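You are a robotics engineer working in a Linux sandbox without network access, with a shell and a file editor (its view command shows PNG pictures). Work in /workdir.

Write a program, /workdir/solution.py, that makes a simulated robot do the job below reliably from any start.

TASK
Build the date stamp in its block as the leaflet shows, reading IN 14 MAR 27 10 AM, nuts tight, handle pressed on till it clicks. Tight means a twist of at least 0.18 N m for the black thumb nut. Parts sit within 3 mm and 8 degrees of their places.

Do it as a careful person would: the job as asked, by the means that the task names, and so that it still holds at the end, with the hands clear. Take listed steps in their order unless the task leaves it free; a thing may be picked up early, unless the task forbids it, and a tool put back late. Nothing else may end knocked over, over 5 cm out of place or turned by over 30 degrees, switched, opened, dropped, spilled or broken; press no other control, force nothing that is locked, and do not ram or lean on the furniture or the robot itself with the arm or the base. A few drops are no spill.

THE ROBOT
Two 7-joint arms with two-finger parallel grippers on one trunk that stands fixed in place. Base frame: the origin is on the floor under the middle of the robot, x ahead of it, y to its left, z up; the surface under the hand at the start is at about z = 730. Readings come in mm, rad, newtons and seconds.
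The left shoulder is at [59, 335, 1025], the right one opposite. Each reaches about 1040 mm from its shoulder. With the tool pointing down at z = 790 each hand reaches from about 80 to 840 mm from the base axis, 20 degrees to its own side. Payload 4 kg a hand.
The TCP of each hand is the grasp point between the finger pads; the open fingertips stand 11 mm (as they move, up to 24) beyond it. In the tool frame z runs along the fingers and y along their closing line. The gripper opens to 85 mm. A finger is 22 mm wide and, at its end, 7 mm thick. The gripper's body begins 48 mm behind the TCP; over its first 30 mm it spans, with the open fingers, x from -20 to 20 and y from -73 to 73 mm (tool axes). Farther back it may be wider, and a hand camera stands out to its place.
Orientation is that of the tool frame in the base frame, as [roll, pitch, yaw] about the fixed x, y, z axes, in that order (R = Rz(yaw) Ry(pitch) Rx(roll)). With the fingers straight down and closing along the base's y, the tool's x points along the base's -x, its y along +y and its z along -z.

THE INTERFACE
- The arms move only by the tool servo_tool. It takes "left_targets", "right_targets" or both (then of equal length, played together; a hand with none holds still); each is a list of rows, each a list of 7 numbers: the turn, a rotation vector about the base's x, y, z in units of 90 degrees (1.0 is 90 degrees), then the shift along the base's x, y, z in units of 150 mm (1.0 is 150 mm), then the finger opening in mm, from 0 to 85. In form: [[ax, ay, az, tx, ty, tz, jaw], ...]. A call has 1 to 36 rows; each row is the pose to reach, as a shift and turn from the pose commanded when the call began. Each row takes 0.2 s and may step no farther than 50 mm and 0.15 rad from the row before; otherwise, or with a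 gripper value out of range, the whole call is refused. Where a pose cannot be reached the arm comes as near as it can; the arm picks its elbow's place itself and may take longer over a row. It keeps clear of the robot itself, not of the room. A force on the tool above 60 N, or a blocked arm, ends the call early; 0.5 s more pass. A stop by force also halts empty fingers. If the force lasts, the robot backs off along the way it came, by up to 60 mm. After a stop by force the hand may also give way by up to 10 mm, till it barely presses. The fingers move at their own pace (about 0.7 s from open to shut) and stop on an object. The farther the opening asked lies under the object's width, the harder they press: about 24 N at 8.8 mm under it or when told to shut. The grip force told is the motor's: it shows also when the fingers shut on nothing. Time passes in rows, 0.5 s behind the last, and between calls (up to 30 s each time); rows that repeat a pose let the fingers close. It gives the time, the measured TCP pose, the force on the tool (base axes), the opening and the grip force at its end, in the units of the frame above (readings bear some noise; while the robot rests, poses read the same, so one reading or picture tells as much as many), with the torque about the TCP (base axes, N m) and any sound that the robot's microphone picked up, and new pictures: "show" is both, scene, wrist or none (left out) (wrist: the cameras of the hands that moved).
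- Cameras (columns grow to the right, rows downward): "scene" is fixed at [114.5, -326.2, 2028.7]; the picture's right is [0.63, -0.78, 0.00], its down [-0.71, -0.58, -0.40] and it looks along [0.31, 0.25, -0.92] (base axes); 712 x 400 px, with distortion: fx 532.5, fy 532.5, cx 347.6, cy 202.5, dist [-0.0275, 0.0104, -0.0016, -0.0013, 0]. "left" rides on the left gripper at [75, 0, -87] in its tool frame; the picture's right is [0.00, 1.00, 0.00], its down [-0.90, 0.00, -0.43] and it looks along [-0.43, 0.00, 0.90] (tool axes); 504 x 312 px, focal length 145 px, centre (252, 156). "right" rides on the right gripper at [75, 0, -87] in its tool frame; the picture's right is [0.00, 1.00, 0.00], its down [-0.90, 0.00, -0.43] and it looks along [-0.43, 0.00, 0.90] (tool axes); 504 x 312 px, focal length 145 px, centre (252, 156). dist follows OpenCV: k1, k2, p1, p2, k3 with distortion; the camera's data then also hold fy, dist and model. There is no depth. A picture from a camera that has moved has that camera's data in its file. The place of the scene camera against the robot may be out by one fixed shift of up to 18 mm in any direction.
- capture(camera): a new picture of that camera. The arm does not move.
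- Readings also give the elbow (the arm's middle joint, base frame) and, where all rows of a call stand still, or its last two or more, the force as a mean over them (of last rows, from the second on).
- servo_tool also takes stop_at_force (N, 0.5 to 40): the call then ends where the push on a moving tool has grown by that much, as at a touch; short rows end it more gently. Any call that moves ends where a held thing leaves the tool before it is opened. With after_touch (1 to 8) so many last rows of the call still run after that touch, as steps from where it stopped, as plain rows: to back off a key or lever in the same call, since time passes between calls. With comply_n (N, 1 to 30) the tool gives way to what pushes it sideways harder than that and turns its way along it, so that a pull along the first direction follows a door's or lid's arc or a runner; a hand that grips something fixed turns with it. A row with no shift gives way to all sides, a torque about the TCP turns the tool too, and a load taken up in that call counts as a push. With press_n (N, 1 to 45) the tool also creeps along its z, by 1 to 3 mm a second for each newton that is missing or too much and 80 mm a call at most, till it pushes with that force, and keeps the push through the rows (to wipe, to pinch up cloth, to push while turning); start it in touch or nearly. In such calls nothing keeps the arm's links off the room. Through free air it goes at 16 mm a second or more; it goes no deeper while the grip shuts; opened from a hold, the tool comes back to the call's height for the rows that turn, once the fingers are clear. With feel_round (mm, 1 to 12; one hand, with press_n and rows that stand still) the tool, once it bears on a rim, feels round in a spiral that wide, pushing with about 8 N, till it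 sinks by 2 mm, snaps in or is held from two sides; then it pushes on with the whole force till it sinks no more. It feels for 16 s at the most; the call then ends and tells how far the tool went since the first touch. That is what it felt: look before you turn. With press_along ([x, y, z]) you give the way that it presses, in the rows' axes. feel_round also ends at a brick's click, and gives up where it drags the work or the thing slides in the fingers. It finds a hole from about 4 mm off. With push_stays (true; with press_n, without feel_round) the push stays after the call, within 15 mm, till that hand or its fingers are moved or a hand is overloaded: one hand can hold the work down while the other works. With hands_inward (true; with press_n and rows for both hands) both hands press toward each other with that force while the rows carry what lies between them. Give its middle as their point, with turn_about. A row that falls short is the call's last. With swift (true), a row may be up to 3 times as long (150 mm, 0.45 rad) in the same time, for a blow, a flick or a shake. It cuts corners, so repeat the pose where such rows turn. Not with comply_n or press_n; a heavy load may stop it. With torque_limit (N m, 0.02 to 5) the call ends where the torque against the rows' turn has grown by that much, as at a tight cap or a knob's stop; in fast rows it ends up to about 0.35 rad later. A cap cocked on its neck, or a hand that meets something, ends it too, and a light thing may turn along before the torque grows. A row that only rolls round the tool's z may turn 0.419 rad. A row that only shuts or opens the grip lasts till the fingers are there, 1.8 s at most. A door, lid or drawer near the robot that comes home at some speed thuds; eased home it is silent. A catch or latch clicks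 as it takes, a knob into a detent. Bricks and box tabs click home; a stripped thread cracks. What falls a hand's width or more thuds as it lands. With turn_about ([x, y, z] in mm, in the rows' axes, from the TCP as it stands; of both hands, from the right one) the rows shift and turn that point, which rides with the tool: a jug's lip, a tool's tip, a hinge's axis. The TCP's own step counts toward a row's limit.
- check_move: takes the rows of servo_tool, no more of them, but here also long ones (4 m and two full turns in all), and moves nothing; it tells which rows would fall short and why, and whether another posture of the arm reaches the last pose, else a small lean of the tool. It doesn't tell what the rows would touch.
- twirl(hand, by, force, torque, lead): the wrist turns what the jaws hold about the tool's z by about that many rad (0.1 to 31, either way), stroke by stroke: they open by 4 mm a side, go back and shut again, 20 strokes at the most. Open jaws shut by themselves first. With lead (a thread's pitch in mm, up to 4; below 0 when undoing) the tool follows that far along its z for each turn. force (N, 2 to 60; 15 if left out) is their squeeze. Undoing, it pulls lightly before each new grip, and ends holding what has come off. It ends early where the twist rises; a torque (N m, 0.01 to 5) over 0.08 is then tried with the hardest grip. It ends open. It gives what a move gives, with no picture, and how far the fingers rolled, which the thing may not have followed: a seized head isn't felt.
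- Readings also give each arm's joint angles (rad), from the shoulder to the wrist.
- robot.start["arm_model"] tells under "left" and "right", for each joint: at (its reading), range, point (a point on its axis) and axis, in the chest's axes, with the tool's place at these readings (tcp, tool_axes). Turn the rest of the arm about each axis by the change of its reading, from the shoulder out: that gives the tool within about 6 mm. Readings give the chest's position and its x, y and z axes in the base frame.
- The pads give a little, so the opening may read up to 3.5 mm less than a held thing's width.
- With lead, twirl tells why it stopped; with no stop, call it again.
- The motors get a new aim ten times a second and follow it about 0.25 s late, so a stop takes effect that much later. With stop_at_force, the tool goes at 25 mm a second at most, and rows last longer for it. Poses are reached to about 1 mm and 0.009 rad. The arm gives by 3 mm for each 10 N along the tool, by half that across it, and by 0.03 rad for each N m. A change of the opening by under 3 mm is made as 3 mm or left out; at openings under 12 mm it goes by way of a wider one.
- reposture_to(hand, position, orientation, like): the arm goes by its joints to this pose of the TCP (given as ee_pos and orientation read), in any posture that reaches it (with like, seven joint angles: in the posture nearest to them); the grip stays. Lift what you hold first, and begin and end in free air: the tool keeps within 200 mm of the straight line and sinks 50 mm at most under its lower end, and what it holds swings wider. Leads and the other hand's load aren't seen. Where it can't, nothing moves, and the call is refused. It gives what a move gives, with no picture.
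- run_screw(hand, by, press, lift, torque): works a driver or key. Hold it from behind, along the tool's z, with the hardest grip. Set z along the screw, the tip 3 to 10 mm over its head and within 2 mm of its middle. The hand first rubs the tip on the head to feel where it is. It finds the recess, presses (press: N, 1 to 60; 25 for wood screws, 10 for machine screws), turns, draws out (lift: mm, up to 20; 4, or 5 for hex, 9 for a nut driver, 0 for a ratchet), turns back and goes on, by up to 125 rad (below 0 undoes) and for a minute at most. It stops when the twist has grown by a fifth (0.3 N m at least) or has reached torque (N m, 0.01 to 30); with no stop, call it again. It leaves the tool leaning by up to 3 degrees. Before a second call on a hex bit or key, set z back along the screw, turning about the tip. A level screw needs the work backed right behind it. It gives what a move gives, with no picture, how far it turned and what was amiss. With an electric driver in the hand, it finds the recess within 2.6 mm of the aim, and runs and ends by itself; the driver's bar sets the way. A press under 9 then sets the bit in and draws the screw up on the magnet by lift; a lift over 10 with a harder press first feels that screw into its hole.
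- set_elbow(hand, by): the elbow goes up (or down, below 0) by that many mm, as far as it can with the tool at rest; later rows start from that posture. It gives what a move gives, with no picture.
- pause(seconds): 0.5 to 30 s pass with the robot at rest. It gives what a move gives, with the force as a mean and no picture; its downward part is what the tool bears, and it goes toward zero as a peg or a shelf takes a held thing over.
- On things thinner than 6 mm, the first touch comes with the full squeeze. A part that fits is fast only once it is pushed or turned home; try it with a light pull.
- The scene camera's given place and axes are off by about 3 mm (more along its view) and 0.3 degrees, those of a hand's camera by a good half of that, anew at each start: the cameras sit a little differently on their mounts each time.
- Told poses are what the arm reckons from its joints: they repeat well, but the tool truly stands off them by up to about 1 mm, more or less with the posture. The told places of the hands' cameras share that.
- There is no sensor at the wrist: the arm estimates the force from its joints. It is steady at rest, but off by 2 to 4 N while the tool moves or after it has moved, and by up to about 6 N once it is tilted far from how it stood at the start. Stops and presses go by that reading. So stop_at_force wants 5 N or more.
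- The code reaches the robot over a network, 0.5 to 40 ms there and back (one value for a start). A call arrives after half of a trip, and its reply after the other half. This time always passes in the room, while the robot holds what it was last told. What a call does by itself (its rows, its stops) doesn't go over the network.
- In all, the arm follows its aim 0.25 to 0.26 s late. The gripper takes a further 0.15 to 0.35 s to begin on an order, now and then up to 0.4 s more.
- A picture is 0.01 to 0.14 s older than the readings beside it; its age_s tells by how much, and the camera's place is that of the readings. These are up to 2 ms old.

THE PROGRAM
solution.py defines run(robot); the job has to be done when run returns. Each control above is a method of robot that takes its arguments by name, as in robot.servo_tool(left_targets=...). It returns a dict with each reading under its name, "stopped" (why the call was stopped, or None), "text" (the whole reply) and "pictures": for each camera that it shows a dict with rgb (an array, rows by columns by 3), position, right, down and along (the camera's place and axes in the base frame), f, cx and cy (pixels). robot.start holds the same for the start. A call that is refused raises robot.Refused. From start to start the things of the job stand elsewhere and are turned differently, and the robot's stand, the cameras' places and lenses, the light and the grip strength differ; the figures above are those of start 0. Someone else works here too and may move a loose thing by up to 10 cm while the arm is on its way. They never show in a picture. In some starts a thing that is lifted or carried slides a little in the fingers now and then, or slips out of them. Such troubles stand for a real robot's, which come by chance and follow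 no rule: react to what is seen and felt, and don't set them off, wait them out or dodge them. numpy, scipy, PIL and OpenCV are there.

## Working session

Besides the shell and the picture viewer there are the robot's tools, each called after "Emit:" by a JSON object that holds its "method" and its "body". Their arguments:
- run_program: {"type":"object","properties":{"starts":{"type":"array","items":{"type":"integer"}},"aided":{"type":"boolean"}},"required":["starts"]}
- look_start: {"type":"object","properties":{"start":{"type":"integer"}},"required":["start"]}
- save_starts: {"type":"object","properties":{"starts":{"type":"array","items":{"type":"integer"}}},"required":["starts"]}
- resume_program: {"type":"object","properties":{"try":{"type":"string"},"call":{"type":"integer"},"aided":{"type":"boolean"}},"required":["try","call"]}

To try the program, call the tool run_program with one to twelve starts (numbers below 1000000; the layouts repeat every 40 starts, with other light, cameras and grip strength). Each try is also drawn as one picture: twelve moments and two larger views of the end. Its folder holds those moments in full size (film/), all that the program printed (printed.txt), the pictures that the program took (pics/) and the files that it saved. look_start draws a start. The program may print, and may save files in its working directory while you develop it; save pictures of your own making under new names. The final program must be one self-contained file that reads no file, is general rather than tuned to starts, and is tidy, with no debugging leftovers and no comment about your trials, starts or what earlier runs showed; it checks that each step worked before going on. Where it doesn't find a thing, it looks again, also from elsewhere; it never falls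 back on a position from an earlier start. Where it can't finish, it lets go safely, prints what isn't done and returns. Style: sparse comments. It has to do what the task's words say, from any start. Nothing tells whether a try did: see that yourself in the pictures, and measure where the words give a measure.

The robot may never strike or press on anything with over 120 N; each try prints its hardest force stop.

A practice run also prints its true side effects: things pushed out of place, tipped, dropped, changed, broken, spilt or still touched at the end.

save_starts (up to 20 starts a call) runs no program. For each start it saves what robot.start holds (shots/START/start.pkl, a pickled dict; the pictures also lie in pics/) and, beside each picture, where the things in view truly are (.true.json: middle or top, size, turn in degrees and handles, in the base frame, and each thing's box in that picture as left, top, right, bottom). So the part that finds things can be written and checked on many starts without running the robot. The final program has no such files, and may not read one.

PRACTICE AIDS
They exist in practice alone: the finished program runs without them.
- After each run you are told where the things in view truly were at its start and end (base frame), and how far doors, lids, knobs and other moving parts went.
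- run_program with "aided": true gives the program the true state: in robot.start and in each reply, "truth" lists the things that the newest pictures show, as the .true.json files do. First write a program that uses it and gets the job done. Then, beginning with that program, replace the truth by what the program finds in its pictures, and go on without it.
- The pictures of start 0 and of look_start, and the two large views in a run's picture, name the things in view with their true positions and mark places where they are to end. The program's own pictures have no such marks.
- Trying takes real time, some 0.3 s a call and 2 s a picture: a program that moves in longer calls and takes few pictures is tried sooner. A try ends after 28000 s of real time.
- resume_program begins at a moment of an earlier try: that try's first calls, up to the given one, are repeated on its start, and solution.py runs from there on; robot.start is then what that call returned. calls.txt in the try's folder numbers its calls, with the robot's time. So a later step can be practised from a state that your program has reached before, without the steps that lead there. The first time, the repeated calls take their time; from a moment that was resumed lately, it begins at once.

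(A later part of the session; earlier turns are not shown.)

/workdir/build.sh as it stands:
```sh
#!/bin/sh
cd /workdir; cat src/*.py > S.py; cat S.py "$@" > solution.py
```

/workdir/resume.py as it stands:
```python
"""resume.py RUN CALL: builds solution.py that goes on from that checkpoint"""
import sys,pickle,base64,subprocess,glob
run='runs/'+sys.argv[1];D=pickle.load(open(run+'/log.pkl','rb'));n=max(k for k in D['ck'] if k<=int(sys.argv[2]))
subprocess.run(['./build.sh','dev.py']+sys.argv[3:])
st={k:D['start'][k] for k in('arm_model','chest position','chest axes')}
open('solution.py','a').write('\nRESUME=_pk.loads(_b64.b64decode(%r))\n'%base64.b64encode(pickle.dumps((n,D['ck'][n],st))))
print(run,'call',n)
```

```bash
cd /workdir && cat src/a_math.py src/b_shapes.py
```

```text
"""Builds the date stamp: head, six slugs, clamp bar, two nuts, handle. Units: mm, degrees, N."""
import contextlib
import copy
import functools
import itertools
import re
from dataclasses import dataclass, replace

import cv2
import numpy as np
from scipy.spatial.transform import Rotation

TABLE = 730.0
AXES = X, Y, Z = np.eye(3)


class Failed(Exception):
    """A step that did not work out."""


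class Moved(Failed):
    """The block is no longer where it was."""


class Slipped(Failed):
    """The held thing has left the fingers."""


class GiveUp(Exception):
    """The job cannot be finished."""


def unit(v):
    return v / max(np.linalg.norm(v), 1e-9)


def spin(axis, degrees):
    x, y, z = axis
    k = np.array([[0, -z, y], [z, 0, -x], [-y, x, 0]])
    a = np.radians(degrees)
    return np.eye(3) + np.sin(a) * k + (1 - np.cos(a)) * k @ k


def turned(rotvec):
    return cv2.Rodrigues(np.asarray(rotvec, float))[0]


def rotvec(R):
    return Rotation.from_matrix(R).as_rotvec()


def angle(a, b):
    return np.degrees(np.arccos(np.clip(unit(a) @ unit(b), -1, 1)))


def heading(v):
    return np.degrees(np.arctan2(v[1], v[0]))


def flat(v):
    return np.array([v[0], v[1], 0.0])


def aligning(a, b):
    """The smallest turn that brings direction a onto b."""
    axis = np.cross(a, b)
    return spin(unit(axis) if np.linalg.norm(axis) > 1e-6 else X, angle(a, b))


class Pose:
    def __init__(self, p=(0, 0, 0), R=np.eye(3)):
        self.p, self.R = np.array(p, float), np.array(R, float)

    def __matmul__(self, other):
        return Pose(self.p + self.R @ other.p, self.R @ other.R)

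    def __call__(self, points):
        return np.asarray(points, float) @ self.R.T + self.p

    def inv(self):
        return Pose(-self.R.T @ self.p, self.R.T)

    def shifted(self, d):
        return Pose(self.p + d, self.R)

    def at_height(self, z):
        return Pose([self.p[0], self.p[1], z], self.R)

    def upright(self):
        """This tool pose with the fingers swung straight down."""
        return Pose(self.p, aligning(self.R[:, 2], -Z) @ self.R)

    def nudged(self, step):
        """Shifted by step[:3] and turned about its own origin by step[3:], in base axes."""
        return Pose(self.p + step[:3], turned(step[3:6]) @ self.R)


def tool_down(yaw, lean=0.0):
    """Fingers down, the camera behind them as seen along yaw; a positive lean lowers the camera."""
    return spin(Z, yaw) @ spin(Y, -lean) @ np.diag([-1.0, 1.0, -1.0])



# ---------------------------------------------------------------- models of the things

class Shape:
    """Edge samples for fitting, boxes for hiding and surface points for keeping clear."""

    def __init__(self, name, colour=None, spacing=2.5):
        self.name, self.colour, self.spacing, self.slug = name, colour, spacing, name.endswith("slug")
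        self.edges, self.boxes, self.skin, self.hollows = np.zeros((0, 13)), [], np.zeros((0, 3)), []

    def edge(self, a, b, face, other, sharp=True, trim=1.0):
        a, b = np.array(a, float), np.array(b, float)
        length = np.linalg.norm(b - a)
        count = max(1, round((length - 2 * trim) / self.spacing))
        along = trim + (np.arange(count) + 0.5) / count * (length - 2 * trim)
        rows = [np.r_[a + unit(b - a) * s, unit(b - a), face, other, sharp] for s in along]
        self.edges = np.vstack([self.edges, rows])
        return self

    def box(self, low, high, outlined=True):
        low, high = np.array(low, float), np.array(high, float)
        self.boxes.append((low, high))
        self.skin = np.vstack([self.skin, box_skin(low, high, 2.0)])
        for k in range(3 if outlined else 0):
            i, j = (k + 1) % 3, (k + 2) % 3
            for si, sj in itertools.product((-1, 1), repeat=2):
                a = np.where((si * AXES[i] + sj * AXES[j]) > 0, high, low)
                self.edge(a, np.where(AXES[k] > 0, high, a), si * AXES[i], sj * AXES[j])
        return self

    def outline(self, corners):
        """A line on a top or bottom face, such as the rim of a hole."""
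        face = Z * np.sign(corners[0][2])
        for a, b in zip(corners, np.roll(corners, -1, axis=0)):
            self.edge(a, b, face, face, trim=1.0 if np.linalg.norm(np.subtract(a, b)) > 8 else 0.0)
        return self

    def window(self, x0, x1, y0, y1, z):
        return self.outline([(x0, y0, z), (x1, y0, z), (x1, y1, z), (x0, y1, z)])

    def pocket(self, x0, x1, y0, y1, floor, z):
        self.hollows.append((np.array([x0, y0, floor]), np.array([x1, y1, z])))
        return self.window(x0, x1, y0, y1, z)

    def hole(self, x, radius, z):
        return self.outline([(x + radius * np.cos(a), radius * np.sin(a), z) for a in np.arange(8) * np.pi / 4])

    def lathe(self, profile, x=0.0, sides=24):
        """A round body from its (radius, z) profile, bottom to top."""
        profile = np.array(profile, float)
        slopes = [(0, -1)] + [unit(np.array([dz, -dr])) for dr, dz in np.diff(profile, axis=0)] + [(0, 1)]
        for k in range(sides):
            here, mid, before, after = (spin(Z, (k + d) * 360 / sides) @ X for d in (0, 0.5, -0.5, 1))
            for i, (r, z) in enumerate(profile):
                below, above = (n[0] * mid + n[1] * Z for n in slopes[i:i + 2])
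                self.edge(x * X + r * here + z * Z, x * X + r * after + z * Z, below, above, below @ above < 0.5, 0)
                if i + 1 < len(profile):
                    (r1, z1), n = profile[i + 1], slopes[i + 1]
                    self.edge(x * X + r * here + z * Z, x * X + r1 * here + z1 * Z,
                              above, n[0] * before + n[1] * Z, False, 0)
        heights = np.linspace(profile[0, 1], profile[-1, 1], int(np.ptp(profile[:, 1]) / 2) + 1)
        for z in heights:
            r = np.interp(z, profile[:, 1], profile[:, 0])
            for radius in np.arange(r, 0, -2.0) if z in heights[[0, -1]] else [r]:
                a = np.linspace(0, 2 * np.pi, int(3 * radius) + 4)
                ring = np.c_[x + radius * np.cos(a), radius * np.sin(a), np.full(len(a), z)]
                self.skin = np.vstack([self.skin, ring])
        r = 0.8 * profile[:, 0].min()
        self.boxes.append((np.array([x - r, -r, profile[0, 1]]), np.array([x + r, r, profile[-1, 1]])))
        return self


def box_skin(low, high, step):
    ticks = [np.linspace(a, b, int(np.ceil((b - a) / step)) + 1) for a, b in zip(low, high)]
    faces = [np.meshgrid(*[t[[0, -1]] if i == k else t for i, t in enumerate(ticks)]) for k in range(3)]
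    return np.vstack([np.stack(face, -1).reshape(-1, 3) for face in faces])


@dataclass(eq=False)
class Thing:
    shape: Shape
    pose: Pose
    score: float = 0.0
    level: bool = False
    favour: float = 0.0

    @property
    def upright(self):
        return self.level and self.pose.R[2, 2] > 0.99

    def contains(self, points):
        """Which of the points lie well inside the main body."""
        local, (low, high) = self.pose.inv()(points), self.shape.boxes[0]
        inside = ((local > low + 1) & (local < high - 1)).all(-1)
        for low, high in self.shape.hollows:
            inside &= ~((local > low - 1) & (local < high + 1)).all(-1)
        return inside


@dataclass
class Slot:
    colour: str
    text: str
    other_text: str
    width: float
    x: float


SLOTS = [Slot("red", "IN", "", 12, -44.9), Slot("white", "14", "15", 14, -28.7),
         Slot("yellow", "MAR", "MAY", 20, -8.6), Slot("blue", "27", "", 14, 11.6),
         Slot("green", "10", "11", 12, 27.7), Slot("orange", "AM", "PM", 14, 43.9)]
STUDS = (-61.5, 61.5)

# Origins lie in the middle of the main body; z is up in the finished stamp, -y is the label side.
SLUGS = {s.colour: Shape(f"{s.colour} slug", s.colour, 2.0)
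         .box((-s.width / 2, -8, -12), (s.width / 2, 8, 15))
         .box((1.5 - s.width / 2, -6.5, -15), (s.width / 2 - 1.5, 6.5, -12), False) for s in SLOTS}
BLOCK = (Shape("block", "slate", 5).box((-92, -52, -10), (92, 52, 10))
         .pocket(-71, 71, -18, 18, 4, 10).window(-76, 76, -47.5, -29, 10))
HEAD = Shape("head", "brass", 3).box((-70, -17, -8), (70, 17, 8))
PLATE, PEG = Shape("plate").box((-70, -12, -4), (70, 12, 4)), Shape("peg").box((-3, -3, 4), (3, 3, 16))
BAR = Shape("clamp bar", "steel", 3).box(*PLATE.boxes[0]).box(*PEG.boxes[0], False)
for slot in SLOTS:
    HEAD.pocket(slot.x - slot.width / 2 - 0.55, slot.x + slot.width / 2 + 0.55, -8.6, 8.6, -8, 8)
for stud in STUDS:
    HEAD.box((stud - 3, -3, 8), (stud + 3, 3, 42), False)
    BAR.hole(stud, 3.3, 4)
NUT = (Shape("nut", "black").lathe([(13, -3), (13, 6)]).box((-4.6, -4.6, -6), (4.6, 4.6, -3), False)
       .hole(0, 3.2, 6).hole(0, 3.2, -6))
HANDLE = Shape("handle", "wood", 4).lathe(
    [(12.5, -34), (12.5, -18), (10.5, -12), (9.5, -2), (12, 6), (16.5, 14), (17, 24), (14, 31), (8, 35)])
CASE = (Shape("type case", "brown", 8).box((-100, -65, -4), (100, 65, 4))
        .box((-88, 18, 4), (88, 46, 15), False).box((-88, -46, 4), (88, -18, 15), False))
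TRAY = (Shape("board", "brown", 8).box((-100, -95, -4), (100, 95, 4))
        .box((31, -15, 4), (39, 85, 12)).box((-39, -15, 4), (-31, 85, 12)))
LEAFLET = Shape("leaflet").box((-240, 0, 0), (240, 4, 310), False)
LEAFLET.boxes = [(np.array([-240, -8, -10]), np.array([240, 120, 310]))]

LENS = Pose([75, 0, -87.8], [[0, -0.9026, -0.4305], [1, 0, 0], [0, -0.4305, 0.9026]])
FINGER_LINES = [((8.2, 44.5, 10.3), (8.2, 48, 10.3)), ((6, 42.6, 10.2), (-8, 42.6, 10.2)),
                ((-10.8, 42.6, 7), (-10.8, 42.6, -23)), ((7.1, 55.7, -1), (7.1, 55.7, -18))]
FINGERS = Shape("open fingers", spacing=1.0)
for ends, side in itertools.product(FINGER_LINES, (1, -1)):
    a, b = np.array(ends) * [1, side, 1] - LENS.p
    FINGERS.edge(a, b, -unit(a), -unit(a), trim=0)


def fingertip(opening):
    """How far the fingertips stand beyond the TCP."""
    return np.sqrt(57.15 ** 2 - ((opening - 12.5) / 2) ** 2) - 33.05


def hand_boxes(shut, opened):
    """The space that the hand takes between two openings; the two pads come first."""
    tip, back, inner, outer = fingertip(shut), fingertip(opened), shut / 2, opened / 2
    finger = [((-11, inner, back - 37), (11, outer + 7, tip)),
              ((-11, outer, back - 37), (11, outer + 11, back - 12)),
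              ((-14, inner + 2, back - 60), (14, outer + 20, back - 30)),
              ((-20, 0.75 * inner, -80), (20, max(outer + 31, 62), back - 52))]
    boxes = []
    for (x0, y0, z0), (x1, y1, z1) in finger:
        boxes += [((x0, y0, z0), (x1, y1, z1)), ((x0, -y1, z0), (x1, -y0, z1))]
    return [(np.array(low, float), np.array(high, float)) for low, high in boxes]


@functools.cache
def hand_skin(shut, opened):
    """Surface points of the pads, and of the rest of the hand with camera and wrist."""
    boxes = hand_boxes(shut, opened)
    bulk = [((-38, -40, -160), (38, 40, -78)), ((30, -23, -125), (96, 23, -78)), ((-48, -48, -300), (48, 48, -160))]
    return (np.vstack([box_skin(*box, 4.0) for box in boxes[:4]]),
            np.vstack([box_skin(*box, 9.0) for box in boxes[4:] + bulk]))
```

```bash
cd /workdir && cat src/c_view.py src/d_find.py
```

```text
# ---------------------------------------------------------------- pictures

# Ranges of log(red / green), log(blue / green) and log brightness, all against the table's colour.
COLOURS = {
    "table": (-0.06, 0.045, -0.07, 0.05, -0.9, 0.4), "slate": (-0.01, 0.10, 0.06, 0.20, -1.1, 0.1),
    "brown": (0.14, 0.34, -0.15, 0.05, -1.3, 0.0), "black": (-0.03, 0.15, 0.0, 0.22, -3.5, -0.4),
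    "steel": (0.02, 0.17, 0.0, 0.18, -0.65, 1.5), "brass": (0.12, 1.1, -5, -0.42, -2.2, 1.5),
    "wood": (0.38, 0.8, -0.55, -0.13, -1.0, 0.7), "red": (0.5, 2.0, -0.22, 0.25, -1.0, 1.0),
    "white": (0.06, 0.17, -0.03, 0.09, -1.2, 1.5), "yellow": (0.12, 0.39, -3, -0.42, -1.2, 1.2),
    "blue": (-0.8, -0.07, 0.2, 1.0, -1.2, 1.2), "green": (-1.0, -0.14, -0.7, -0.1, -1.5, 0.8),
    "orange": (0.41, 1.0, -3, -0.42, -1.1, 1.2), "rubber": (0.45, 1.1, -0.4, 0.3, -3.5, -0.4)}


def sample(image, uv):
    grid = uv.reshape(-1, 2).astype(np.float32)
    grid = np.pad(grid, ((0, 1024 - len(grid) % 1024), (0, 0))).reshape(-1, 1024, 2)
    values = cv2.remap(image, grid, None, cv2.INTER_LINEAR, borderMode=cv2.BORDER_REPLICATE)
    return values.reshape(-1, *image.shape[2:])[:uv.size // 2].reshape(uv.shape[:-1] + image.shape[2:])


def behind(boxes, eye, points):
    """Which of the points the boxes hide from the eye."""
    low, high = (np.array(corners)[:, None] for corners in zip(*boxes))
    ray = points - eye + 1e-9
    t0, t1 = (low + 0.3 - eye) / ray, (high - 0.3 - eye) / ray
    enter, leave = np.minimum(t0, t1).max(2), np.maximum(t0, t1).min(2)
    return ((enter < leave) & (enter < 0.995) & (leave > 0)).any(0)


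class View:
    def __init__(self, picture, tool, lens, opening, table_tint=None):
        self.rgb = picture["rgb"].astype(np.float32)
        self.f, self.centre = picture["f"], np.array([picture["cx"], picture["cy"]]) - 0.5
        self.tool, self.camera, self.opening = tool, tool @ lens, opening
        logs = np.log(cv2.GaussianBlur(self.rgb, (0, 0), 0.6) + 1)
        tones = np.dstack([logs[..., 0] - logs[..., 1], logs[..., 2] - logs[..., 1], logs.max(2)])
        seen = tones[:175:2, 60:-60:2].reshape(-1, 3)
        seen = seen[seen[:, 2] > 3.5]
        if table_tint is None:
            counts, a, b = np.histogram2d(seen[:, 0], seen[:, 1], 25, [(-0.35, 0.15), (-0.35, 0.15)])
            i, j = np.unravel_index(cv2.GaussianBlur(counts, (0, 0), 0.8).argmax(), counts.shape)
            table_tint = np.array([a[i], b[j]]) + 0.01
        near = np.abs(seen[:, :2] - table_tint).max(1) < 0.045
        bare = seen[near] if near.sum() > 150 else np.c_[np.tile(table_tint, (len(seen), 1)), seen[:, 2] + 0.3]
        self.table_tint = np.median(bare[:, :2], axis=0)
        self.tones = tones - np.r_[self.table_tint, np.percentile(bare[:, 2], 70)].astype(np.float32)
        self.masks = {}
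        self.clear = np.ones(self.rgb.shape[:2], np.float32)
        self.clear[[0, 1, -2, -1]] = self.clear[:, [0, 1, -2, -1]] = self.clear[246:] = 0
        for low, high in hand_boxes(opening - 2, opening + 2):
            corners = self.project(tool(list(itertools.product(*zip(low - X, high + X)))))
            cv2.fillConvexPoly(self.clear, cv2.convexHull(corners.round().astype(np.int32)), 0)

    def mask(self, colour):
        """Where the picture has this colour; only the latest mask is kept."""
        if colour not in self.masks:
            low, high = np.reshape(COLOURS[colour], (3, 2)).T
            inside = ((self.tones > low) & (self.tones < high)).all(2).astype(np.float32)
            if colour == "wood":
                inside = np.maximum(inside, self.mask("brass"))
            if colour in SLUGS:
                inside = cv2.medianBlur(inside, 3)
                inside = cv2.morphologyEx(inside, cv2.MORPH_CLOSE, cv2.getStructuringElement(cv2.MORPH_ELLIPSE, (7, 7)))
            self.masks = {colour: inside}
        return self.masks[colour]

    def project(self, points):
        local = (points - self.camera.p) @ self.camera.R
        return self.centre + self.f * local[..., :2] / np.maximum(local[..., 2:], 5)

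    def sees(self, points, things=(), held=False):
        uv = self.project(points)
        if held:
            inverse = self.tool.inv()
            seen = ~behind(hand_boxes(self.opening, self.opening), inverse(self.camera.p), inverse(points))
            seen &= (np.abs(uv - self.centre) < self.centre - 4).all(1) & (uv[:, 1] < 246)
        else:
            seen = sample(self.clear, uv) > 0.99
        for thing in things:
            inverse = thing.pose.inv()
            seen &= ~behind(thing.shape.boxes, inverse(self.camera.p), inverse(points))
        return seen

    def edges(self, thing, reach, others=(), held=False):
        """For the model's visible edges: pixels to the edge found, strength, Jacobian, colour fit."""
        shape, pose = thing.shape, thing.pose
        eye = pose.inv()(self.camera.p) - shape.edges[:, :3]
        eye /= np.linalg.norm(eye, axis=1, keepdims=True)
        facing = np.c_[(shape.edges[:, 6:9] * eye).sum(1), (shape.edges[:, 9:12] * eye).sum(1)]
        rim = (facing[:, 0] > 0) != (facing[:, 1] > 0)
        keep = np.flatnonzero(rim | ((facing.min(1) > 0.25) & (shape.edges[:, 12] > 0)))
        if shape is not FINGERS:
            keep = keep[self.sees(pose(shape.edges[keep, :3]), [thing, *others], held)]
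        rows, rim = shape.edges[keep], rim[keep]
        points = pose(rows[:, :3])
        uv = self.project(points)
        along = self.project(points + 0.5 * rows[:, 3:6] @ pose.R.T) - uv
        scale = np.linalg.norm(along, axis=1) + 1e-9
        along /= scale[:, None]
        normal = along[:, ::-1] * [1, -1]
        outward = self.project(points + 0.5 * (rows[:, 6:9] + rows[:, 9:12]) @ pose.R.T) - uv
        normal *= np.where((outward * normal).sum(1) < 0, -1, 1)[:, None]

        steps = np.arange(-reach - 1.25, reach + 1.3, 0.5)
        line = uv[:, None] + steps[:, None] * normal[:, None]
        profile = sum(sample(self.rgb, line + k * along[:, None]) for k in (-1, 0, 1)) / 3
        contrast = np.linalg.norm(profile[:, 3:] - profile[:, :-3], axis=2)
        line, steps = line[:, 3:] - 0.75 * normal[:, None], steps[3:] - 0.75
        merit = contrast / (profile[:, 1:-2].mean(2) + 40) * np.exp(-(steps / (reach + 0.5)) ** 2)
        fit = np.zeros(len(rows))
        if shape.colour:
            inner, outer = (sample(self.mask(shape.colour), line + k * normal[:, None]) for k in (-1.5, 1.5))
            merit *= np.where(rim[:, None], 0.25 + inner * (1 - outer), 1)
            fit = (inner - outer)[:, len(steps) // 2]
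        peaks = (contrast[:, 1:-1] >= contrast[:, :-2]) & (contrast[:, 1:-1] >= contrast[:, 2:])
        best, index = (merit[:, 1:-1] * peaks).argmax(1) + 1, np.arange(len(rows))
        before, at, after = (contrast[index, best + k] for k in (-1, 0, 1))
        offset = steps[best] + 0.25 * np.clip((after - before) / (2 * at - before - after + 1e-6), -1, 1)
        strength = np.clip(at / (profile[index, best + 1].mean(1) + 40) / 0.2, 0, 1) * peaks[index, best - 1]

        local = (points - self.camera.p) @ self.camera.R
        pull = np.c_[normal, -(normal * local[:, :2]).sum(1) / local[:, 2]] * self.f / local[:, 2:]
        pull = pull @ self.camera.R.T
        jacobian = np.c_[pull, np.cross(points - pose.p, pull)]
        return offset, strength * np.minimum(1, 2 * scale * shape.spacing), jacobian, fit[rim]


FREE, ON_TABLE = (20, 20, 20, 30, 30, 30), (20, 20, 0.001, 0.001, 0.001, 30)


def fit_edges(shape, pose, views, leeway=FREE, reaches=(4, 3, 2, 2, 1.5, 1.5), others=(), held=False, axes=AXES):
    """Moves a model onto its edges in the views; leeway is in mm and degrees, along the axes."""
    thing, moved = Thing(shape, pose), np.zeros(6)
    spread = np.kron(np.eye(2), axes) * np.r_[leeway[:3], np.radians(leeway[3:])]
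    for reach in reaches:
        found = [view.edges(thing, reach, others, held) for view in views]
        offset, strength, jacobian, colour_fit = (np.concatenate(column) for column in zip(*found))
        if len(offset) < 12:
            return Thing(shape, thing.pose)
        jacobian, step = jacobian @ spread, np.zeros(6)
        for width in (reach, reach / 2, reach / 3):
            weight = strength / (1 + ((offset - jacobian @ step) / width) ** 2) ** 2
            step = np.linalg.solve(jacobian.T * weight @ jacobian + np.eye(6), jacobian.T * weight @ offset - moved)
        moved += step
        thing.pose = thing.pose.nudged(spread @ step)
    support = np.mean(strength * np.exp(-((offset - jacobian @ step) / 0.7) ** 2))
    thing.score = (support + colour_fit.mean()) / 2 if shape.colour and len(colour_fit) else support
    return thing


def calibrated_lens(views):
    """The camera's true seat on the hand, from where the open fingers show."""
    views = [copy.copy(view) for view in views]
    for view in views:
        view.camera = LENS
    fingers = fit_edges(FINGERS, Pose(LENS.p), views, (2, 2, 2, 0.2, 0.2, 0.2), (5, 4, 3, 2, 1.5, 1.5))
    return Pose(LENS.p) @ fingers.pose.inv() @ LENS


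# ---------------------------------------------------------------- finding things

LYING = [spin(Y, 90), spin(Y, 90) @ spin(Z, 90)]


def evidence(views, colour, low, high, heights, step):
    """A grid, and for each of its points the share of the views that show the colour there."""
    ticks = np.arange(low[0], high[0], step), np.arange(low[1], high[1], step), heights
    grid = np.stack(np.meshgrid(*map(np.float32, ticks), indexing="ij"), -1)
    votes, seen = np.zeros((2, *grid.shape[:3]), np.float32)
    for view in views:
        columns = np.linalg.norm(grid[:, :, 0, :2] - view.camera.p[:2], axis=2) < 1.3 * (view.camera.p[2] - TABLE)
        image = np.dstack([view.clear, view.clear * view.mask(colour)])
        for k in range(len(heights)):
            found = sample(image, view.project(grid[columns, k]))
            seen[columns, k] += found[:, 0]
            votes[columns, k] += found[:, 1]
    return grid, votes / np.maximum(seen, 1.6)


def footprint_match(plan, size, yaw, step):
    """How well a turned rectangle, full inside and empty around, fits at each cell of a plan."""
    half = np.array(size) / 2
    n = int((np.linalg.norm(half) + 8) / step) + 1
    cells = np.stack(np.meshgrid(*[np.arange(-n, n + 1) * step] * 2, indexing="ij"), -1)
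    out = (np.abs(cells @ spin(Z, yaw)[:2, :2]) - half).max(2)
    inside, ring = np.clip(0.5 - out / step, 0, 1), (out > 3) & (out < 9)
    kernel = inside / inside.sum() - 0.7 * ring / ring.sum()
    return cv2.filter2D(plan, -1, kernel.astype(np.float32), borderType=cv2.BORDER_CONSTANT)


def rests(shape):
    """Ways of resting on a level surface: the turn, the footprint and the origin's height."""
    low, high = shape.boxes[0]
    if shape is HANDLE:
        return [(LYING[0], (66, 28), 15), (AXES, (31, 31), 34)]
    if shape is NUT:
        return [(AXES, (23, 23), 6)]
    if shape.slug:
        return [(AXES, (high - low)[:2], 15)] + [(R, (27, abs(R @ (high - low))[1]), abs(R @ high)[2]) for R in LYING]
    return [(AXES, (high - low)[:2], high[2])]


def guesses(shape, views, low, high, count, others, tall):
    """For the likeliest places of a shape: poses at rest on a surface, and free poses."""
    ways, big = rests(shape), shape in (CASE, TRAY, BLOCK)
    step = 4.0 if big else 2.5 if shape in (HEAD, BAR, HANDLE) or high[1] - low[1] > 400 else 1.5
    top = 72 if tall else 60 if shape is HANDLE else 38
    heights = TABLE + (np.array([2.0 * ways[0][2]]) if big else np.arange(4, top, 3.0))
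    grid, share = evidence(views, shape.colour, low, high, heights, step)
    for other in others:
        beneath = other.contains(grid[:, :, 0] * [1, 1, 0] + other.pose.p * Z)
        if other.shape in (LEAFLET, HEAD):
            for k in range(len(heights)):
                share[other.contains(grid[:, :, k]), k] = 0
        elif other.shape is BLOCK and not big:
            share[beneath] *= 0.75
        elif other.shape is CASE and big:
            share[beneath] = 0
    solid = share if big else np.clip((share - 0.4) / 0.5, 0, 1)
    plan = solid.max(2)
    tries = [(way, yaw) for way in ways
             for yaw in np.arange(0, 180, 5 if max(way[1]) > 100 else 15 if way[1][0] != way[1][1] else 180)]
    matches = np.array([footprint_match(plan, way[1], yaw, step) for way, yaw in tries])
    best = matches.max(0)
    for _ in range(count):
        i, j = np.unravel_index(best.argmax(), best.shape)
        if best[i, j] < 0.2:
            return
        centre, level, free = grid[i, j, 0].astype(float), [], []
        window = tuple(slice(max(0, k - int(120 / step)), k + int(120 / step)) for k in (i, j))
        cells, filled = grid[window], solid[window]
        distance = np.linalg.norm(cells[:, :, 0] - centre, axis=2)
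        (_, size, _), yaw = tries[matches[:, i, j].argmax()]
        covered = (np.abs((cells[:, :, 0] - centre) @ spin(Z, yaw))[..., :2] < np.array(size) / 2).all(2)
        best[window][covered | (distance < max(20, min(ways[0][1])))] = 0
        for way in ways:
            R, size, lift = way
            yaw = max((matches[k, i, j], yaw) for k, (tried, yaw) in enumerate(tries) if tried is way)[1]
            if big:
                turns = range(0, 360, 90 if shape is TRAY else 180)
                level += [Pose(centre, spin(Z, yaw + turn)).at_height(TABLE + lift) for turn in turns]
                continue
            local = (cells - centre) @ spin(Z, yaw)
            within = (np.abs(local[..., :2]) < np.array(size) / 2).all(3)
            slope, z = np.polyfit(local[within, 0], cells[within, 2], 1, w=filled[within] + 1e-6)
            pitch = np.degrees(np.arctan(slope)) if size[0] > 60 else 0
            turns = (0, 180) if shape in (HEAD, HANDLE) else (0,)
            free += [Pose(centre, spin(Z, yaw) @ spin(Y, -pitch) @ spin(Z, turn) @ R).at_height(z) for turn in turns]
            for surface in (TABLE, TABLE + 8) if size[0] < 60 else ():
                layer = filled[..., np.abs(heights - surface - 1.4 * lift).argmin()]
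                weight = layer * (distance < 26) + 1e-6 * within[..., 0]
                spot = np.average(cells[:, :, 0].reshape(-1, 3), 0, weight.ravel())
                turns = (0, 45, 90, 135) if R is AXES and size[0] != size[1] else (0,)
                level += [Pose(spot, spin(Z, yaw + turn) @ R).at_height(surface + lift) for turn in turns]
        yield level, free


def leaning(shape, pose):
    """Other starting poses for a thing that may lean on something."""
    def about(axis, angles):
        return [Pose(pose.p, spin(axis, a) @ pose.R) for a in angles]

    if shape is NUT:
        return [p for a in range(0, 360, 60) for p in about(spin(Z, a) @ X, (30, 65))]
    if shape.slug:
        return [p for axis in pose.R.T if abs(axis[2]) < 0.7 for p in about(axis, (-55, -25, 25, 55))]
    along = pose.R[:, 2 if shape is HANDLE else 0]
    return about(along, (-20, 20)) + about(unit(np.cross(along, Z) + 1e-6), (-12, 12)) + [
        pose.shifted(d) for d in (8 * along, -8 * along, 6 * Z, -6 * Z)]


def tone_at(thing, views, points, image):
    """The mean of a picture-derived image over those points of a thing that can be seen."""
    world = thing.pose(points)
    values = np.concatenate([sample(image(view), view.project(world))[view.sees(world, [thing])] for view in views])
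    return values.mean() if len(values) else 0.0


def flipped(thing):
    turn = Pose(3 * Z, spin(X, 180)) if thing.shape.slug else Pose(R=spin(X if thing.shape is NUT else Z, 180))
    return replace(thing, pose=thing.pose @ turn)


def patchiness(slug, view):
    """How far a picture is from showing each face of a slug in one tone, and its foot in that of rubber."""
    middle = slug.pose([0, 0, 1.5])
    reach = int(26 * view.f / np.linalg.norm(middle - view.camera.p))
    uv = view.project(middle) + np.mgrid[-reach:reach:0.7, -reach:reach:0.7].reshape(2, -1).T
    uv = uv[sample(view.clear, uv) > 0.99]
    camera = slug.pose.inv() @ view.camera
    rays = np.c_[(uv - view.centre) / view.f, np.ones(len(uv))] @ camera.R.T + 1e-9
    body, foot = slug.shape.boxes
    faces, nearest = np.full(len(uv), -1), np.full(len(uv), np.inf)
    for k, (low, high) in enumerate([(body[0] - [2, 2, 6], body[1] + [2, 2, 6]), body, foot]):
        t0, t1 = (low - camera.p) / rays, (high - camera.p) / rays
        enter = np.minimum(t0, t1)
        hit = enter.max(1) < np.minimum(nearest, np.maximum(t0, t1).min(1))
        faces[hit] = 3 * k + enter[hit].argmax(1) if k else 0
        nearest[hit] = enter[hit].max(1) if k else np.inf
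    tones, total = sample(view.tones, uv), 0.0
    for face in set(faces) - {-1}:
        tone = np.median(tones[faces == face], axis=0)
        if face >= 6:
            tone = np.clip(tone, *np.reshape(COLOURS["rubber"], (3, 2)).T)
        total += np.minimum(np.linalg.norm(tones[faces == face] - tone, axis=1), 0.6).sum()
    return total / max(1, (faces >= 0).sum())


def hub_shows(nut, view):
    """Above zero where the wall of the hub under a nut shows as a dark arc; zero if it faces away."""
    eye = unit(nut.pose.inv()(view.camera.p))
    rays = np.array([spin(Z, heading(eye) + a) @ X for a in range(-50, 51, 10)])
    points = nut.pose(np.arange(4.5, 10.6, 0.5)[:, None, None] * rays - 4.5 * Z)
    if not 0.25 < -eye[2] < 0.98 or not view.sees(points[[0, -1]].reshape(-1, 3)).all():
        return 0.0
    light = sample(view.tones[..., 2], view.project(points)).mean(1)
    return min(0.1, max(min(light[:k].max(), light[k:].max()) - light[k] for k in range(1, 9)) - 0.05)


def marks(thing, views):
    """Higher where the thing's one-sided features show as this pose has them."""
    def light(view):
        return view.tones[..., 2]

    if thing.shape is BLOCK:
        return tone_at(thing, views, box_skin((-70, -46, 10), (70, -31, 10), 5), light)
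    if thing.shape is HEAD:
        walls = [((a.x + a.width / 2 + b.x - b.width / 2) / 2, y, 8) for a, b in zip(SLOTS, SLOTS[1:]) for y in range(-6, 7)]
        return tone_at(thing, views, np.array(walls), light)
    if thing.shape.slug:
        return merit(thing) - 8 * np.mean([patchiness(thing, view) for view in views])
    if thing.shape is NUT:
        return sum(hub_shows(thing, view) for view in views) + 0.3 * merit(thing) + 0.02 * thing.pose.R[2, 2]
    return 0.0


def overlap(thing, other):
    return other.contains(thing.pose(thing.shape.skin[::3])).mean()


def refine(shape, pose, views, level, others=(), reaches=(5, 4, 3, 2, 1.5)):
    thing = fit_edges(shape, pose, views, ON_TABLE if level else FREE, reaches, others)
    thing.level = level
    thing.score -= 2 * max([0] + [overlap(thing, other) - 0.04 for other in others])
    return thing


def levelled(thing):
    """The nearest pose in which the thing would rest flat on something, or None."""
    axes = [0, 1, 2] if thing.shape.slug else [2]
    up = max((s * thing.pose.R[:, k] for k in axes for s in (1, -1)), key=lambda axis: axis[2])
    if angle(up, Z) > 14:
        return None
    pose = Pose(thing.pose.p, aligning(up, Z) @ thing.pose.R)
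    gaps = np.array([0, 8, 14, 16, 20]) + TABLE - pose(thing.shape.skin)[:, 2].min()
    return pose.shifted(gaps[np.abs(gaps).argmin()] * Z) if np.abs(gaps).min() < 3.5 else None


def merit(thing):
    sunk = TABLE - thing.pose(thing.shape.skin)[:, 2].min()
    return thing.score + 0.05 * thing.level - 0.03 * max(0, sunk - 1.5)


def find(shape, views, low, high, count=1, others=(), tall=False, hints=()):
    """The things of a shape that the views show between two corners of the table, best first."""
    things = []
    count += 3 if shape.colour in ("white", "steel") else 1
    hinted = [([], [hint.pose]) for hint in hints if shape not in (CASE, TRAY, BLOCK)]
    for level, free in [*guesses(shape, views, low, high, count, others, tall), *hinted]:
        spot = (level + free)[0].p
        near = sorted(views, key=lambda v: np.linalg.norm(v.camera.p - spot) + 500 * (not v.sees(spot[None]).any()))[:4]
        fits = [refine(shape, pose, near, True, others) for pose in level]
        if free:
            free += [thing.pose for thing in sorted(fits, key=merit)[-2:]]
            fits += [refine(shape, pose, near, False, others) for pose in free]
            best = max(fits, key=merit)
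            if 0.3 < merit(best) and (best.score < 0.7 or not best.level):
                fits += [refine(shape, pose, near, False, others) for pose in leaning(shape, best.pose)]
        best = max(fits, key=merit)
        ways = []
        for way in (best, flipped(best)):
            fits = [refine(shape, way.pose, near, not free, others, (3, 2, 1.5, 1.5))]
            if free and levelled(fits[0]):
                rest = levelled(fits[0])
                for z in (rest.p[2], np.clip(fits[0].pose.p[2], rest.p[2] - 1.5, rest.p[2] + 1.5)):
                    fits.append(refine(shape, rest.at_height(z), near, True, others, (3, 2, 1.5, 1.5)))
            ways.append(max(fits, key=merit))
        things.append(max(ways, key=lambda thing: marks(thing, near)))
    kept = []
    for thing in sorted(things, key=merit, reverse=True):
        if thing.pose.p[2] < TABLE + 100 and all(np.linalg.norm(thing.pose.p - other.pose.p) > 12 for other in kept):
            kept.append(thing)
    return kept


# Strokes as x y pairs, in tenths of the letter height.
GLYPHS = {"0": "3 0 1 1 0 5 1 9 3 10 5 9 6 5 5 1 3 0", "1": "0 8 3 10 3 0|0 0 6.5 0",
          "2": "0 8 1 10 5 10 6 7 0 1 0 0 6 0", "4": "5 0 5 10 0 3 7 3", "5": "6 10 1 10 0 5 3 6 6 5 6 1 3 0 0 1",
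          "7": "0 10 6 10 3 4 2 0", "A": "0 0 5 10 10 0|2 3 8 3", "I": "0 0 0 10|1 0 1 10",
          "M": "1 0 1 10 5.5 1 10 10 10 0", "N": "1 0 1 10 8 0 8 10", "P": "1 0 1 10 7 10 8 7 7 4 1 4",
          "R": "1 0 1 10 7 10 8 7 6 5 1 5|5 5 9 0", "Y": "0 10 4 4 8 10|4 4 4 0"}


def lettering(text, width, fill):
    """The text as it stands on a slug of this width, at 5 pixels a millimetre."""
    strokes, x = [], 0.0
    for letter in text:
        lines = [np.array(line.split(), float).reshape(-1, 2) for line in GLYPHS[letter].split("|")]
        strokes += [line + [x, 0] for line in lines]
        x += np.vstack(lines)[:, 0].max() + 2.4
    scale = 5 * min(0.6, fill * width / (x - 2.4))
    image = np.zeros((46, int(5 * width) - 12), np.float32)
    for line in strokes:
        pixels = (line - [(x - 2.4) / 2, 5]) * [scale, -scale] + (np.array(image.shape[::-1]) - 1) / 2
        cv2.polylines(image, [(pixels * 16).astype(np.int32)], False, 1, 3, shift=4)
    return cv2.GaussianBlur(image, (0, 0), 3)


def legibility(thing, views, text):
    """How well the text shows on a slug's top and front, if the slug stands as posed."""
    width = 2 * thing.shape.boxes[0][1][0]
    patterns = [lettering(text, width, fill) * (1 if thing.shape.colour == "red" else -1) for fill in (0.66, 0.71)]
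    rows, columns = np.array(patterns[0].shape) + 8
    a, b = np.meshgrid((np.arange(columns) - (columns - 1) / 2) / 5, ((rows - 1) / 2 - np.arange(rows)) / 5)
    score = 0.0
    for face, normal, weight in ((np.dstack([a, b, 0 * a + 15]), Z, 1), (np.dstack([a, 0 * a - 8, b + 9]), -Y, 0.5)):
        points, matches = thing.pose(face), []
        for view in views:
            squarely = angle(view.camera.p - points.mean((0, 1)), thing.pose.R @ normal) < 68
            if squarely and view.sees(points[::9, ::9].reshape(-1, 3)).all():
                patch = np.log(sample(view.rgb[..., 1], view.project(points)) + 10)
                match = max(cv2.matchTemplate(patch, pattern, cv2.TM_CCOEFF_NORMED).max() for pattern in patterns)
                matches.append(match * min(1, patch.std() / 0.04))
        score += weight * (np.mean(sorted(matches)[-2:]) if matches else 0.4)
    return score


def read_slug(thing, views, slot):
    """The slug turned so that its text is upright, how sure that is, and how much it favours the wanted text."""
    ways = [thing, replace(thing, pose=thing.pose @ Pose(R=spin(Z, 180)))]
    scores = np.array([[legibility(way, views, text) for way in ways] for text in (slot.text, slot.other_text or slot.text)])
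    k = scores.max(0).argmax()
    return ways[k], np.ptp(scores.max(0)), scores[0, k] - scores[1, k]


def find_leaflet(views):
    """The leaflet as a slab that leans back from its lower edge."""
    grid, share = evidence(views, "white", (680, -750), (1000, 600), [TABLE + 2], 4.0)
    paper = cv2.morphologyEx((share[..., 0] > 0.55).astype(np.uint8), cv2.MORPH_CLOSE, np.ones((5, 5)))
    paper = cv2.morphologyEx(paper, cv2.MORPH_OPEN, np.ones((9, 5)))
    columns = np.flatnonzero(paper.sum(0) > 7)
    if len(columns) < 30:
        return []
    front = grid[paper[:, columns].argmax(0), columns, 0].astype(float)
    lines = [(a, unit(b - a)) for a, b in zip(front, front[25:])]
    near = max((np.abs(np.cross(front - a, along)[:, 2]) < 5 for a, along in lines), key=np.sum)
    slope = np.polyfit(front[near, 1], front[near, 0], 1)[0]
    middle = (front[near][0] + front[near][-1]) / 2
    pose = Pose(middle, spin(Z, heading([-slope, -1])) @ spin(X, -32)).at_height(TABLE)
    return [Thing(LEAFLET, pose, 1.0)]
```

```bash
cd /workdir && export OMP_NUM_THREADS=1; grep -n "CHECKPOINT\|Done\|Trying\|Gave" runs/026_start24/notes.txt | cut -c1-140 | tail -30; cat n.sh tr.sh; python resume.py 026_start24 682; ls runs | tail -5
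```

```text
1:#0 CHECKPOINT
4:#36 Done: a look at the table.
5:#36 CHECKPOINT
12:#68 Done: the block.
13:#68 CHECKPOINT
24:#108 Done: the head.
25:#108 CHECKPOINT
39:#173 Done: the slug IN.
40:#173 CHECKPOINT
53:#240 Done: the slug 14.
54:#240 CHECKPOINT
64:#280 Done: the slug MAR.
65:#280 CHECKPOINT
77:#345 Done: the slug 27.
78:#345 CHECKPOINT
92:#412 Done: the slug 10.
93:#412 CHECKPOINT
108:#496 Done: the slug AM.
109:#496 CHECKPOINT
119:#536 Done: the clamp bar.
120:#536 CHECKPOINT
126:#561 Trying again: the nut slipped out of the fingers.
131:#626 Trying again: the nut slipped out of the fingers.
145:#682 Done: the left nut.
146:#682 CHECKPOINT
147:#852 Gave up, as the nut was not found. Not done: the right nut, tightening the left nut, tightening the right nut, the handle.
#!/bin/sh
grep -v "elbow\|CHECK" /workdir/runs/$1/notes.txt | awk -v a=$2 -v b=$3 '{k=substr($1,2)+0; if(k>=a&&k<=b) print}' | grep -E "${4:-.}" | cut -c1-${W:-190}
#!/bin/sh
# troubles of a run batch
for d in /workdir/runs/$1*; do echo "== $(basename $d) $(grep Done $d/notes.txt | tail -1 | cut -c1-50)"; grep -E "Trying|Gave|Traceback" $d/notes.txt | sed 's/Trying again: //;s/Traceback.*\(.\{120\}\)$/TB \1/' | cut -c1-140 | head -${2:-6}; done
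runs/026_start24 call 682
026_start23
026_start24
026_start25
026_start37
026_start5
```

Emit:
{"method": "resume_program", "body": {"try": "026_start24", "call": 682, "aided": true}}

```text
start 24: the program ran to its end; ended at 4743 s after 414 calls; force stops 0; side effects: none; picture: runs/027_start24/film.png
truly, at the start (base frame, mm): setting block middle [616.0, -27.0, 740.0], turned -153.0 degrees; stamp head middle [612.0, -270.0, 771.0], turned -90.0 degrees; red type slug middle [543.0, 213.0, 753.0], turned 52.0 degrees; white type slug middle [607.0, 202.0, 753.0], turned -68.0 degrees; yellow type slug middle [549.0, 148.0, 753.0], turned 65.0 degrees; blue type slug middle [662.0, 300.0, 745.0], turned 106.0 degrees; green type slug middle [670.0, 217.0, 753.0], turned 40.0 degrees; orange type slug middle [702.0, 254.0, 737.0], turned -167.0 degrees; clamp bar middle [672.0, -270.0, 756.0], turned -90.0 degrees; black thumb nut middle [505.0, -203.0, 740.0], turned -140.0 degrees; black thumb nut middle [683.0, -368.0, 744.0], turned -84.0 degrees; stamp handle middle [614.0, -412.0, 745.0], turned -98.0 degrees; stamp board middle [607.0, -270.0, 738.0], turned -90.0 degrees; yellow type slug middle [575.0, 262.0, 753.0], turned -90.0 degrees; orange type slug middle [575.0, 190.0, 753.0], turned -90.0 degrees; white type slug middle [639.0, 226.0, 753.0], turned -90.0 degrees
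truly, at the end (base frame, mm): setting block middle [561.0, -25.0, 740.0], turned -154.0 degrees; stamp head middle [560.0, -24.0, 769.0], turned -154.0 degrees; yellow type slug middle [568.0, -20.0, 759.0], turned -154.0 degrees; blue type slug middle [550.0, -29.0, 759.0], turned -156.0 degrees; green type slug middle [536.0, -36.0, 759.0], turned -156.0 degrees; orange type slug middle [521.0, -44.0, 759.0], turned -154.0 degrees; clamp bar middle [560.0, -25.0, 784.0], turned 25.0 degrees; black thumb nut middle [615.0, 3.0, 788.0], turned 100.0 degrees; black thumb nut middle [505.0, -51.0, 791.0], turned 17.0 degrees; stamp handle middle [614.0, -412.0, 745.0], turned -98.0 degrees; yellow t-shirt middle [580.0, 595.0, 762.0], its own corners (two of the hem, then the upper outer ends) [[501.0, 590.0, 731.0], [573.0, 599.0, 731.0], [629.0, 496.0, 731.0], [525.0, 671.0, 731.0]], the middle of its top edge [663.0, 572.0, 735.0], 21% lying open; yellow type slug middle [575.0, 262.0, 753.0], turned -90.0 degrees; stamp board middle [607.0, -270.0, 738.0], turned -90.0 degrees; orange type slug middle [575.0, 190.0, 753.0], turned -90.0 degrees; white type slug middle [639.0, 226.0, 753.0], turned -90.0 degrees; type case middle [607.0, 190.0, 739.0], turned -90.0 degrees
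#1093 Gave up, as it kept going wrong. Not done: tightening the left nut, tightening t
last: #874 Done: the right nut. retries 8
```

```bash
cd /workdir && W=260 ./n.sh 027_start24 680 1100 | head -70
```

```text
#728 examined right nut<645.1 -180.9 743.7|180.0 -2.6 -0.0> s0.60L -> nut<644.7 -181.2 744.5|-178.6 22.5 0.0> s0.74L
#735 gripped right nut<3.4 -0.0 23.2|-29.0 37.3 -71.7> s0.74L 20.61 25.97 26.40 <-0.8 0.3 0.1|0.2 0.0 -0.3> 
#737 Trying again: the nut slipped out of the fingers.
#762 examined right nut<635.4 -122.0 736.3|179.8 -7.6 0.0> s0.80L -> nut<635.5 -122.0 736.5|-179.3 15.3 0.0> s0.54L
#770 gripped right nut<-0.4 0.0 18.2|-0.4 -0.1 159.6> s0.54L 25.42 25.99 26.40 <-0.3 0.4 -0.4|0.1 -0.3 -0.1> 
#786 examined left nut<390.0 120.0 736.1|-95.7 -152.3 -0.4> s1.00L -> nut<389.8 120.8 736.1|-105.2 -146.0 0.0> s0.71L
#793 gripped left nut<5.0 -0.0 21.8|-29.9 36.7 -74.3> s0.71L 20.40 25.97 24.40 <0.6 0.4 -1.6|-0.0 -0.1 0.0> 
#809 examined left nut<390.0 200.0 744.9|57.8 -28.9 -26.8> s1.00L -> nut<399.3 210.6 736.0|-0.0 0.0 7.9> s0.73L
#818 gripped left nut<0.2 -0.0 19.8|-12.3 -179.6 0.0> s0.73L 0.00 25.95 24.40 <0.2 -1.1 -0.0|0.1 -0.0 0.1> 
#838 examined right nut<390.0 120.0 736.0|0.0 0.0 120.0> s1.00L -> nut<390.4 119.7 736.4|0.0 -0.0 113.0> s0.73L
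#845 gripped right nut<-0.1 0.0 19.4|0.2 179.9 0.0> s0.73L 0 25.93 24.40 <-0.0 -0.3 -0.3|0.1 -0.1 -0.1> 
#848 hover nut <0.6 -0.0 19.7|-0.2 -179.2 0.0> <-0.1 0.0 19.4|0.2 179.9 0.0> 0.29 <0.7 -0.6 0.0|-0.0 -0.0 0.5> 0.61
#855 lowered [0.2 0.1 2.1] [-0.8 0.8 -0.5]
#856 twirl [505.4 -51.8 813.4] fingers rolled: 12.497 / strokes: 5
#857 twirl [505.2 -51.5 811.5] fingers rolled: 12.497 / strokes: 5
#874 confirm nut <0.4 -0.2 0.3|0.1 -0.1 -3.3> 0.47 True 0 0
#874 head <1.1 -0.5 -0.0|-0.0 -0.0 -0.1> 0.44
#874 Done: the right nut.
#881 twirl [0.5 0.1 -1.2] fingers rolled: 16.406 / strokes: 6
#882 twirl [0.8 1.6 -0.5] fingers rolled: 15.708 / strokes: 6
#883 twirl [-0.5 0.2 1.0] fingers rolled: 12.566 / strokes: 5
#884 twirl [1.5 -2.3 4.7] fingers rolled: 15.708 / strokes: 6
#885 twirl [0.3 -1.5 7.5] fingers rolled: 10.088 / strokes: 5 / stopped: the grip shut on nothing
#885 Trying again: the nut did not come tight.
#905 examined right block<560.0 -25.5 740.0|-0.0 0.0 -154.3> s0.50L -> block<559.5 -26.2 740.0|-0.0 0.0 -154.4> s0.49L
#905 head <-0.6 1.0 0.0|-0.0 0.0 -0.3> 0.60
#911 twirl [1.0 -0.1 -1.0] fingers rolled: 16.406 / strokes: 6
#912 twirl [-1.0 -0.5 -1.8] fingers rolled: 12.566 / strokes: 5
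#913 twirl [0.6 -0.0 -2.1] fingers rolled: 15.708 / strokes: 6
#914 twirl [1.0 0.7 -1.7] fingers rolled: 12.566 / strokes: 5
#915 twirl [-0.1 0.5 -0.7] fingers rolled: 15.708 / strokes: 6
#916 twirl [0.7 0.5 -1.8] fingers rolled: 12.566 / strokes: 5
#916 Trying again: the nut did not come tight.
#938 examined right block<560.1 -25.6 740.0|-0.0 0.0 -154.3> s0.50L -> block<559.5 -26.0 740.0|0.0 0.0 -154.4> s0.48L
#938 head <-1.9 -0.1 0.0|0.0 0.0 0.3> 0.69
#943 twirl [-1.4 0.4 -0.2] fingers rolled: 16.406 / strokes: 6
#944 twirl [-2.4 0.3 -0.3] fingers rolled: 15.708 / strokes: 6
#945 twirl [-3.2 0.1 0.0] fingers rolled: 15.708 / strokes: 6
#946 twirl [-0.8 0.5 0.7] fingers rolled: 15.708 / strokes: 6
#947 twirl [-2.8 -0.7 1.0] fingers rolled: 12.566 / strokes: 5
#948 twirl [-1.5 -0.9 2.7] fingers rolled: 12.566 / strokes: 5
#948 Trying again: the nut did not come tight.
#972 examined right block<559.9 -25.5 740.0|-0.0 0.0 -154.3> s0.50L -> block<559.5 -26.1 740.0|-0.0 0.0 -154.3> s0.50L
#972 head <0.8 -0.3 0.0|0.0 0.0 -0.3> 0.74
#978 twirl [-1.2 -1.0 -0.5] fingers rolled: 16.406 / strokes: 6
#979 twirl [-0.4 -0.5 -1.1] fingers rolled: 12.566 / strokes: 5
#980 twirl [-0.2 -0.1 -1.0] fingers rolled: 15.708 / strokes: 6
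#981 twirl [-1.0 -0.4 -1.2] fingers rolled: 12.566 / strokes: 5
#982 twirl [-0.4 -1.4 -1.0] fingers rolled: 15.708 / strokes: 6
#983 twirl [-1.4 -0.7 -0.7] fingers rolled: 12.566 / strokes: 5
#983 Trying again: the nut did not come tight.
#1007 examined right block<560.0 -25.5 740.0|-0.0 0.0 -154.3> s0.49L -> block<559.3 -26.1 740.0|-0.0 0.0 -154.4> s0.51L
#1007 head <0.1 0.1 0.0|0.0 0.0 0.2> 0.72
#1012 twirl [0.7 -1.8 -0.1] fingers rolled: 16.406 / strokes: 6
#1013 twirl [0.9 -1.2 -1.0] fingers rolled: 15.708 / strokes: 6
#1014 twirl [0.0 -1.2 -0.9] fingers rolled: 15.708 / strokes: 6
#1015 twirl [-0.3 -1.4 -1.3] fingers rolled: 12.566 / strokes: 5
#1016 twirl [-0.2 -0.8 -1.8] fingers rolled: 12.566 / strokes: 5
#1017 twirl [-1.1 -0.6 -1.5] fingers rolled: 15.708 / strokes: 6
#1017 Trying again: the nut did not come tight.
#1041 examined right block<559.7 -25.7 740.0|-0.0 0.0 -154.3> s0.50L -> block<559.5 -26.2 740.0|-0.0 0.0 -154.4> s0.50L
#1041 head <-0.1 0.0 0.0|0.0 0.0 0.0> 0.72
#1050 twirl [-0.6 -0.6 -1.1] fingers rolled: 16.406 / strokes: 6
#1051 twirl [-1.2 -0.6 -0.2] fingers rolled: 15.708 / strokes: 6
#1052 twirl [-0.3 -1.8 -0.4] fingers rolled: 12.566 / strokes: 5
#1053 twirl [0.1 -0.7 -0.3] fingers rolled: 15.708 / strokes: 6
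#1054 twirl [-0.2 -0.3 0.6] fingers rolled: 12.566 / strokes: 5
#1055 twirl [-0.9 -0.4 1.2] fingers rolled: 15.708 / strokes: 6
#1055 Trying again: the nut did not come tight.
#1079 examined right block<559.9 -25.7 740.0|-0.0 0.0 -154.3> s0.50L -> block<559.4 -26.2 740.0|-0.0 0.0 -154.3> s0.51L
```

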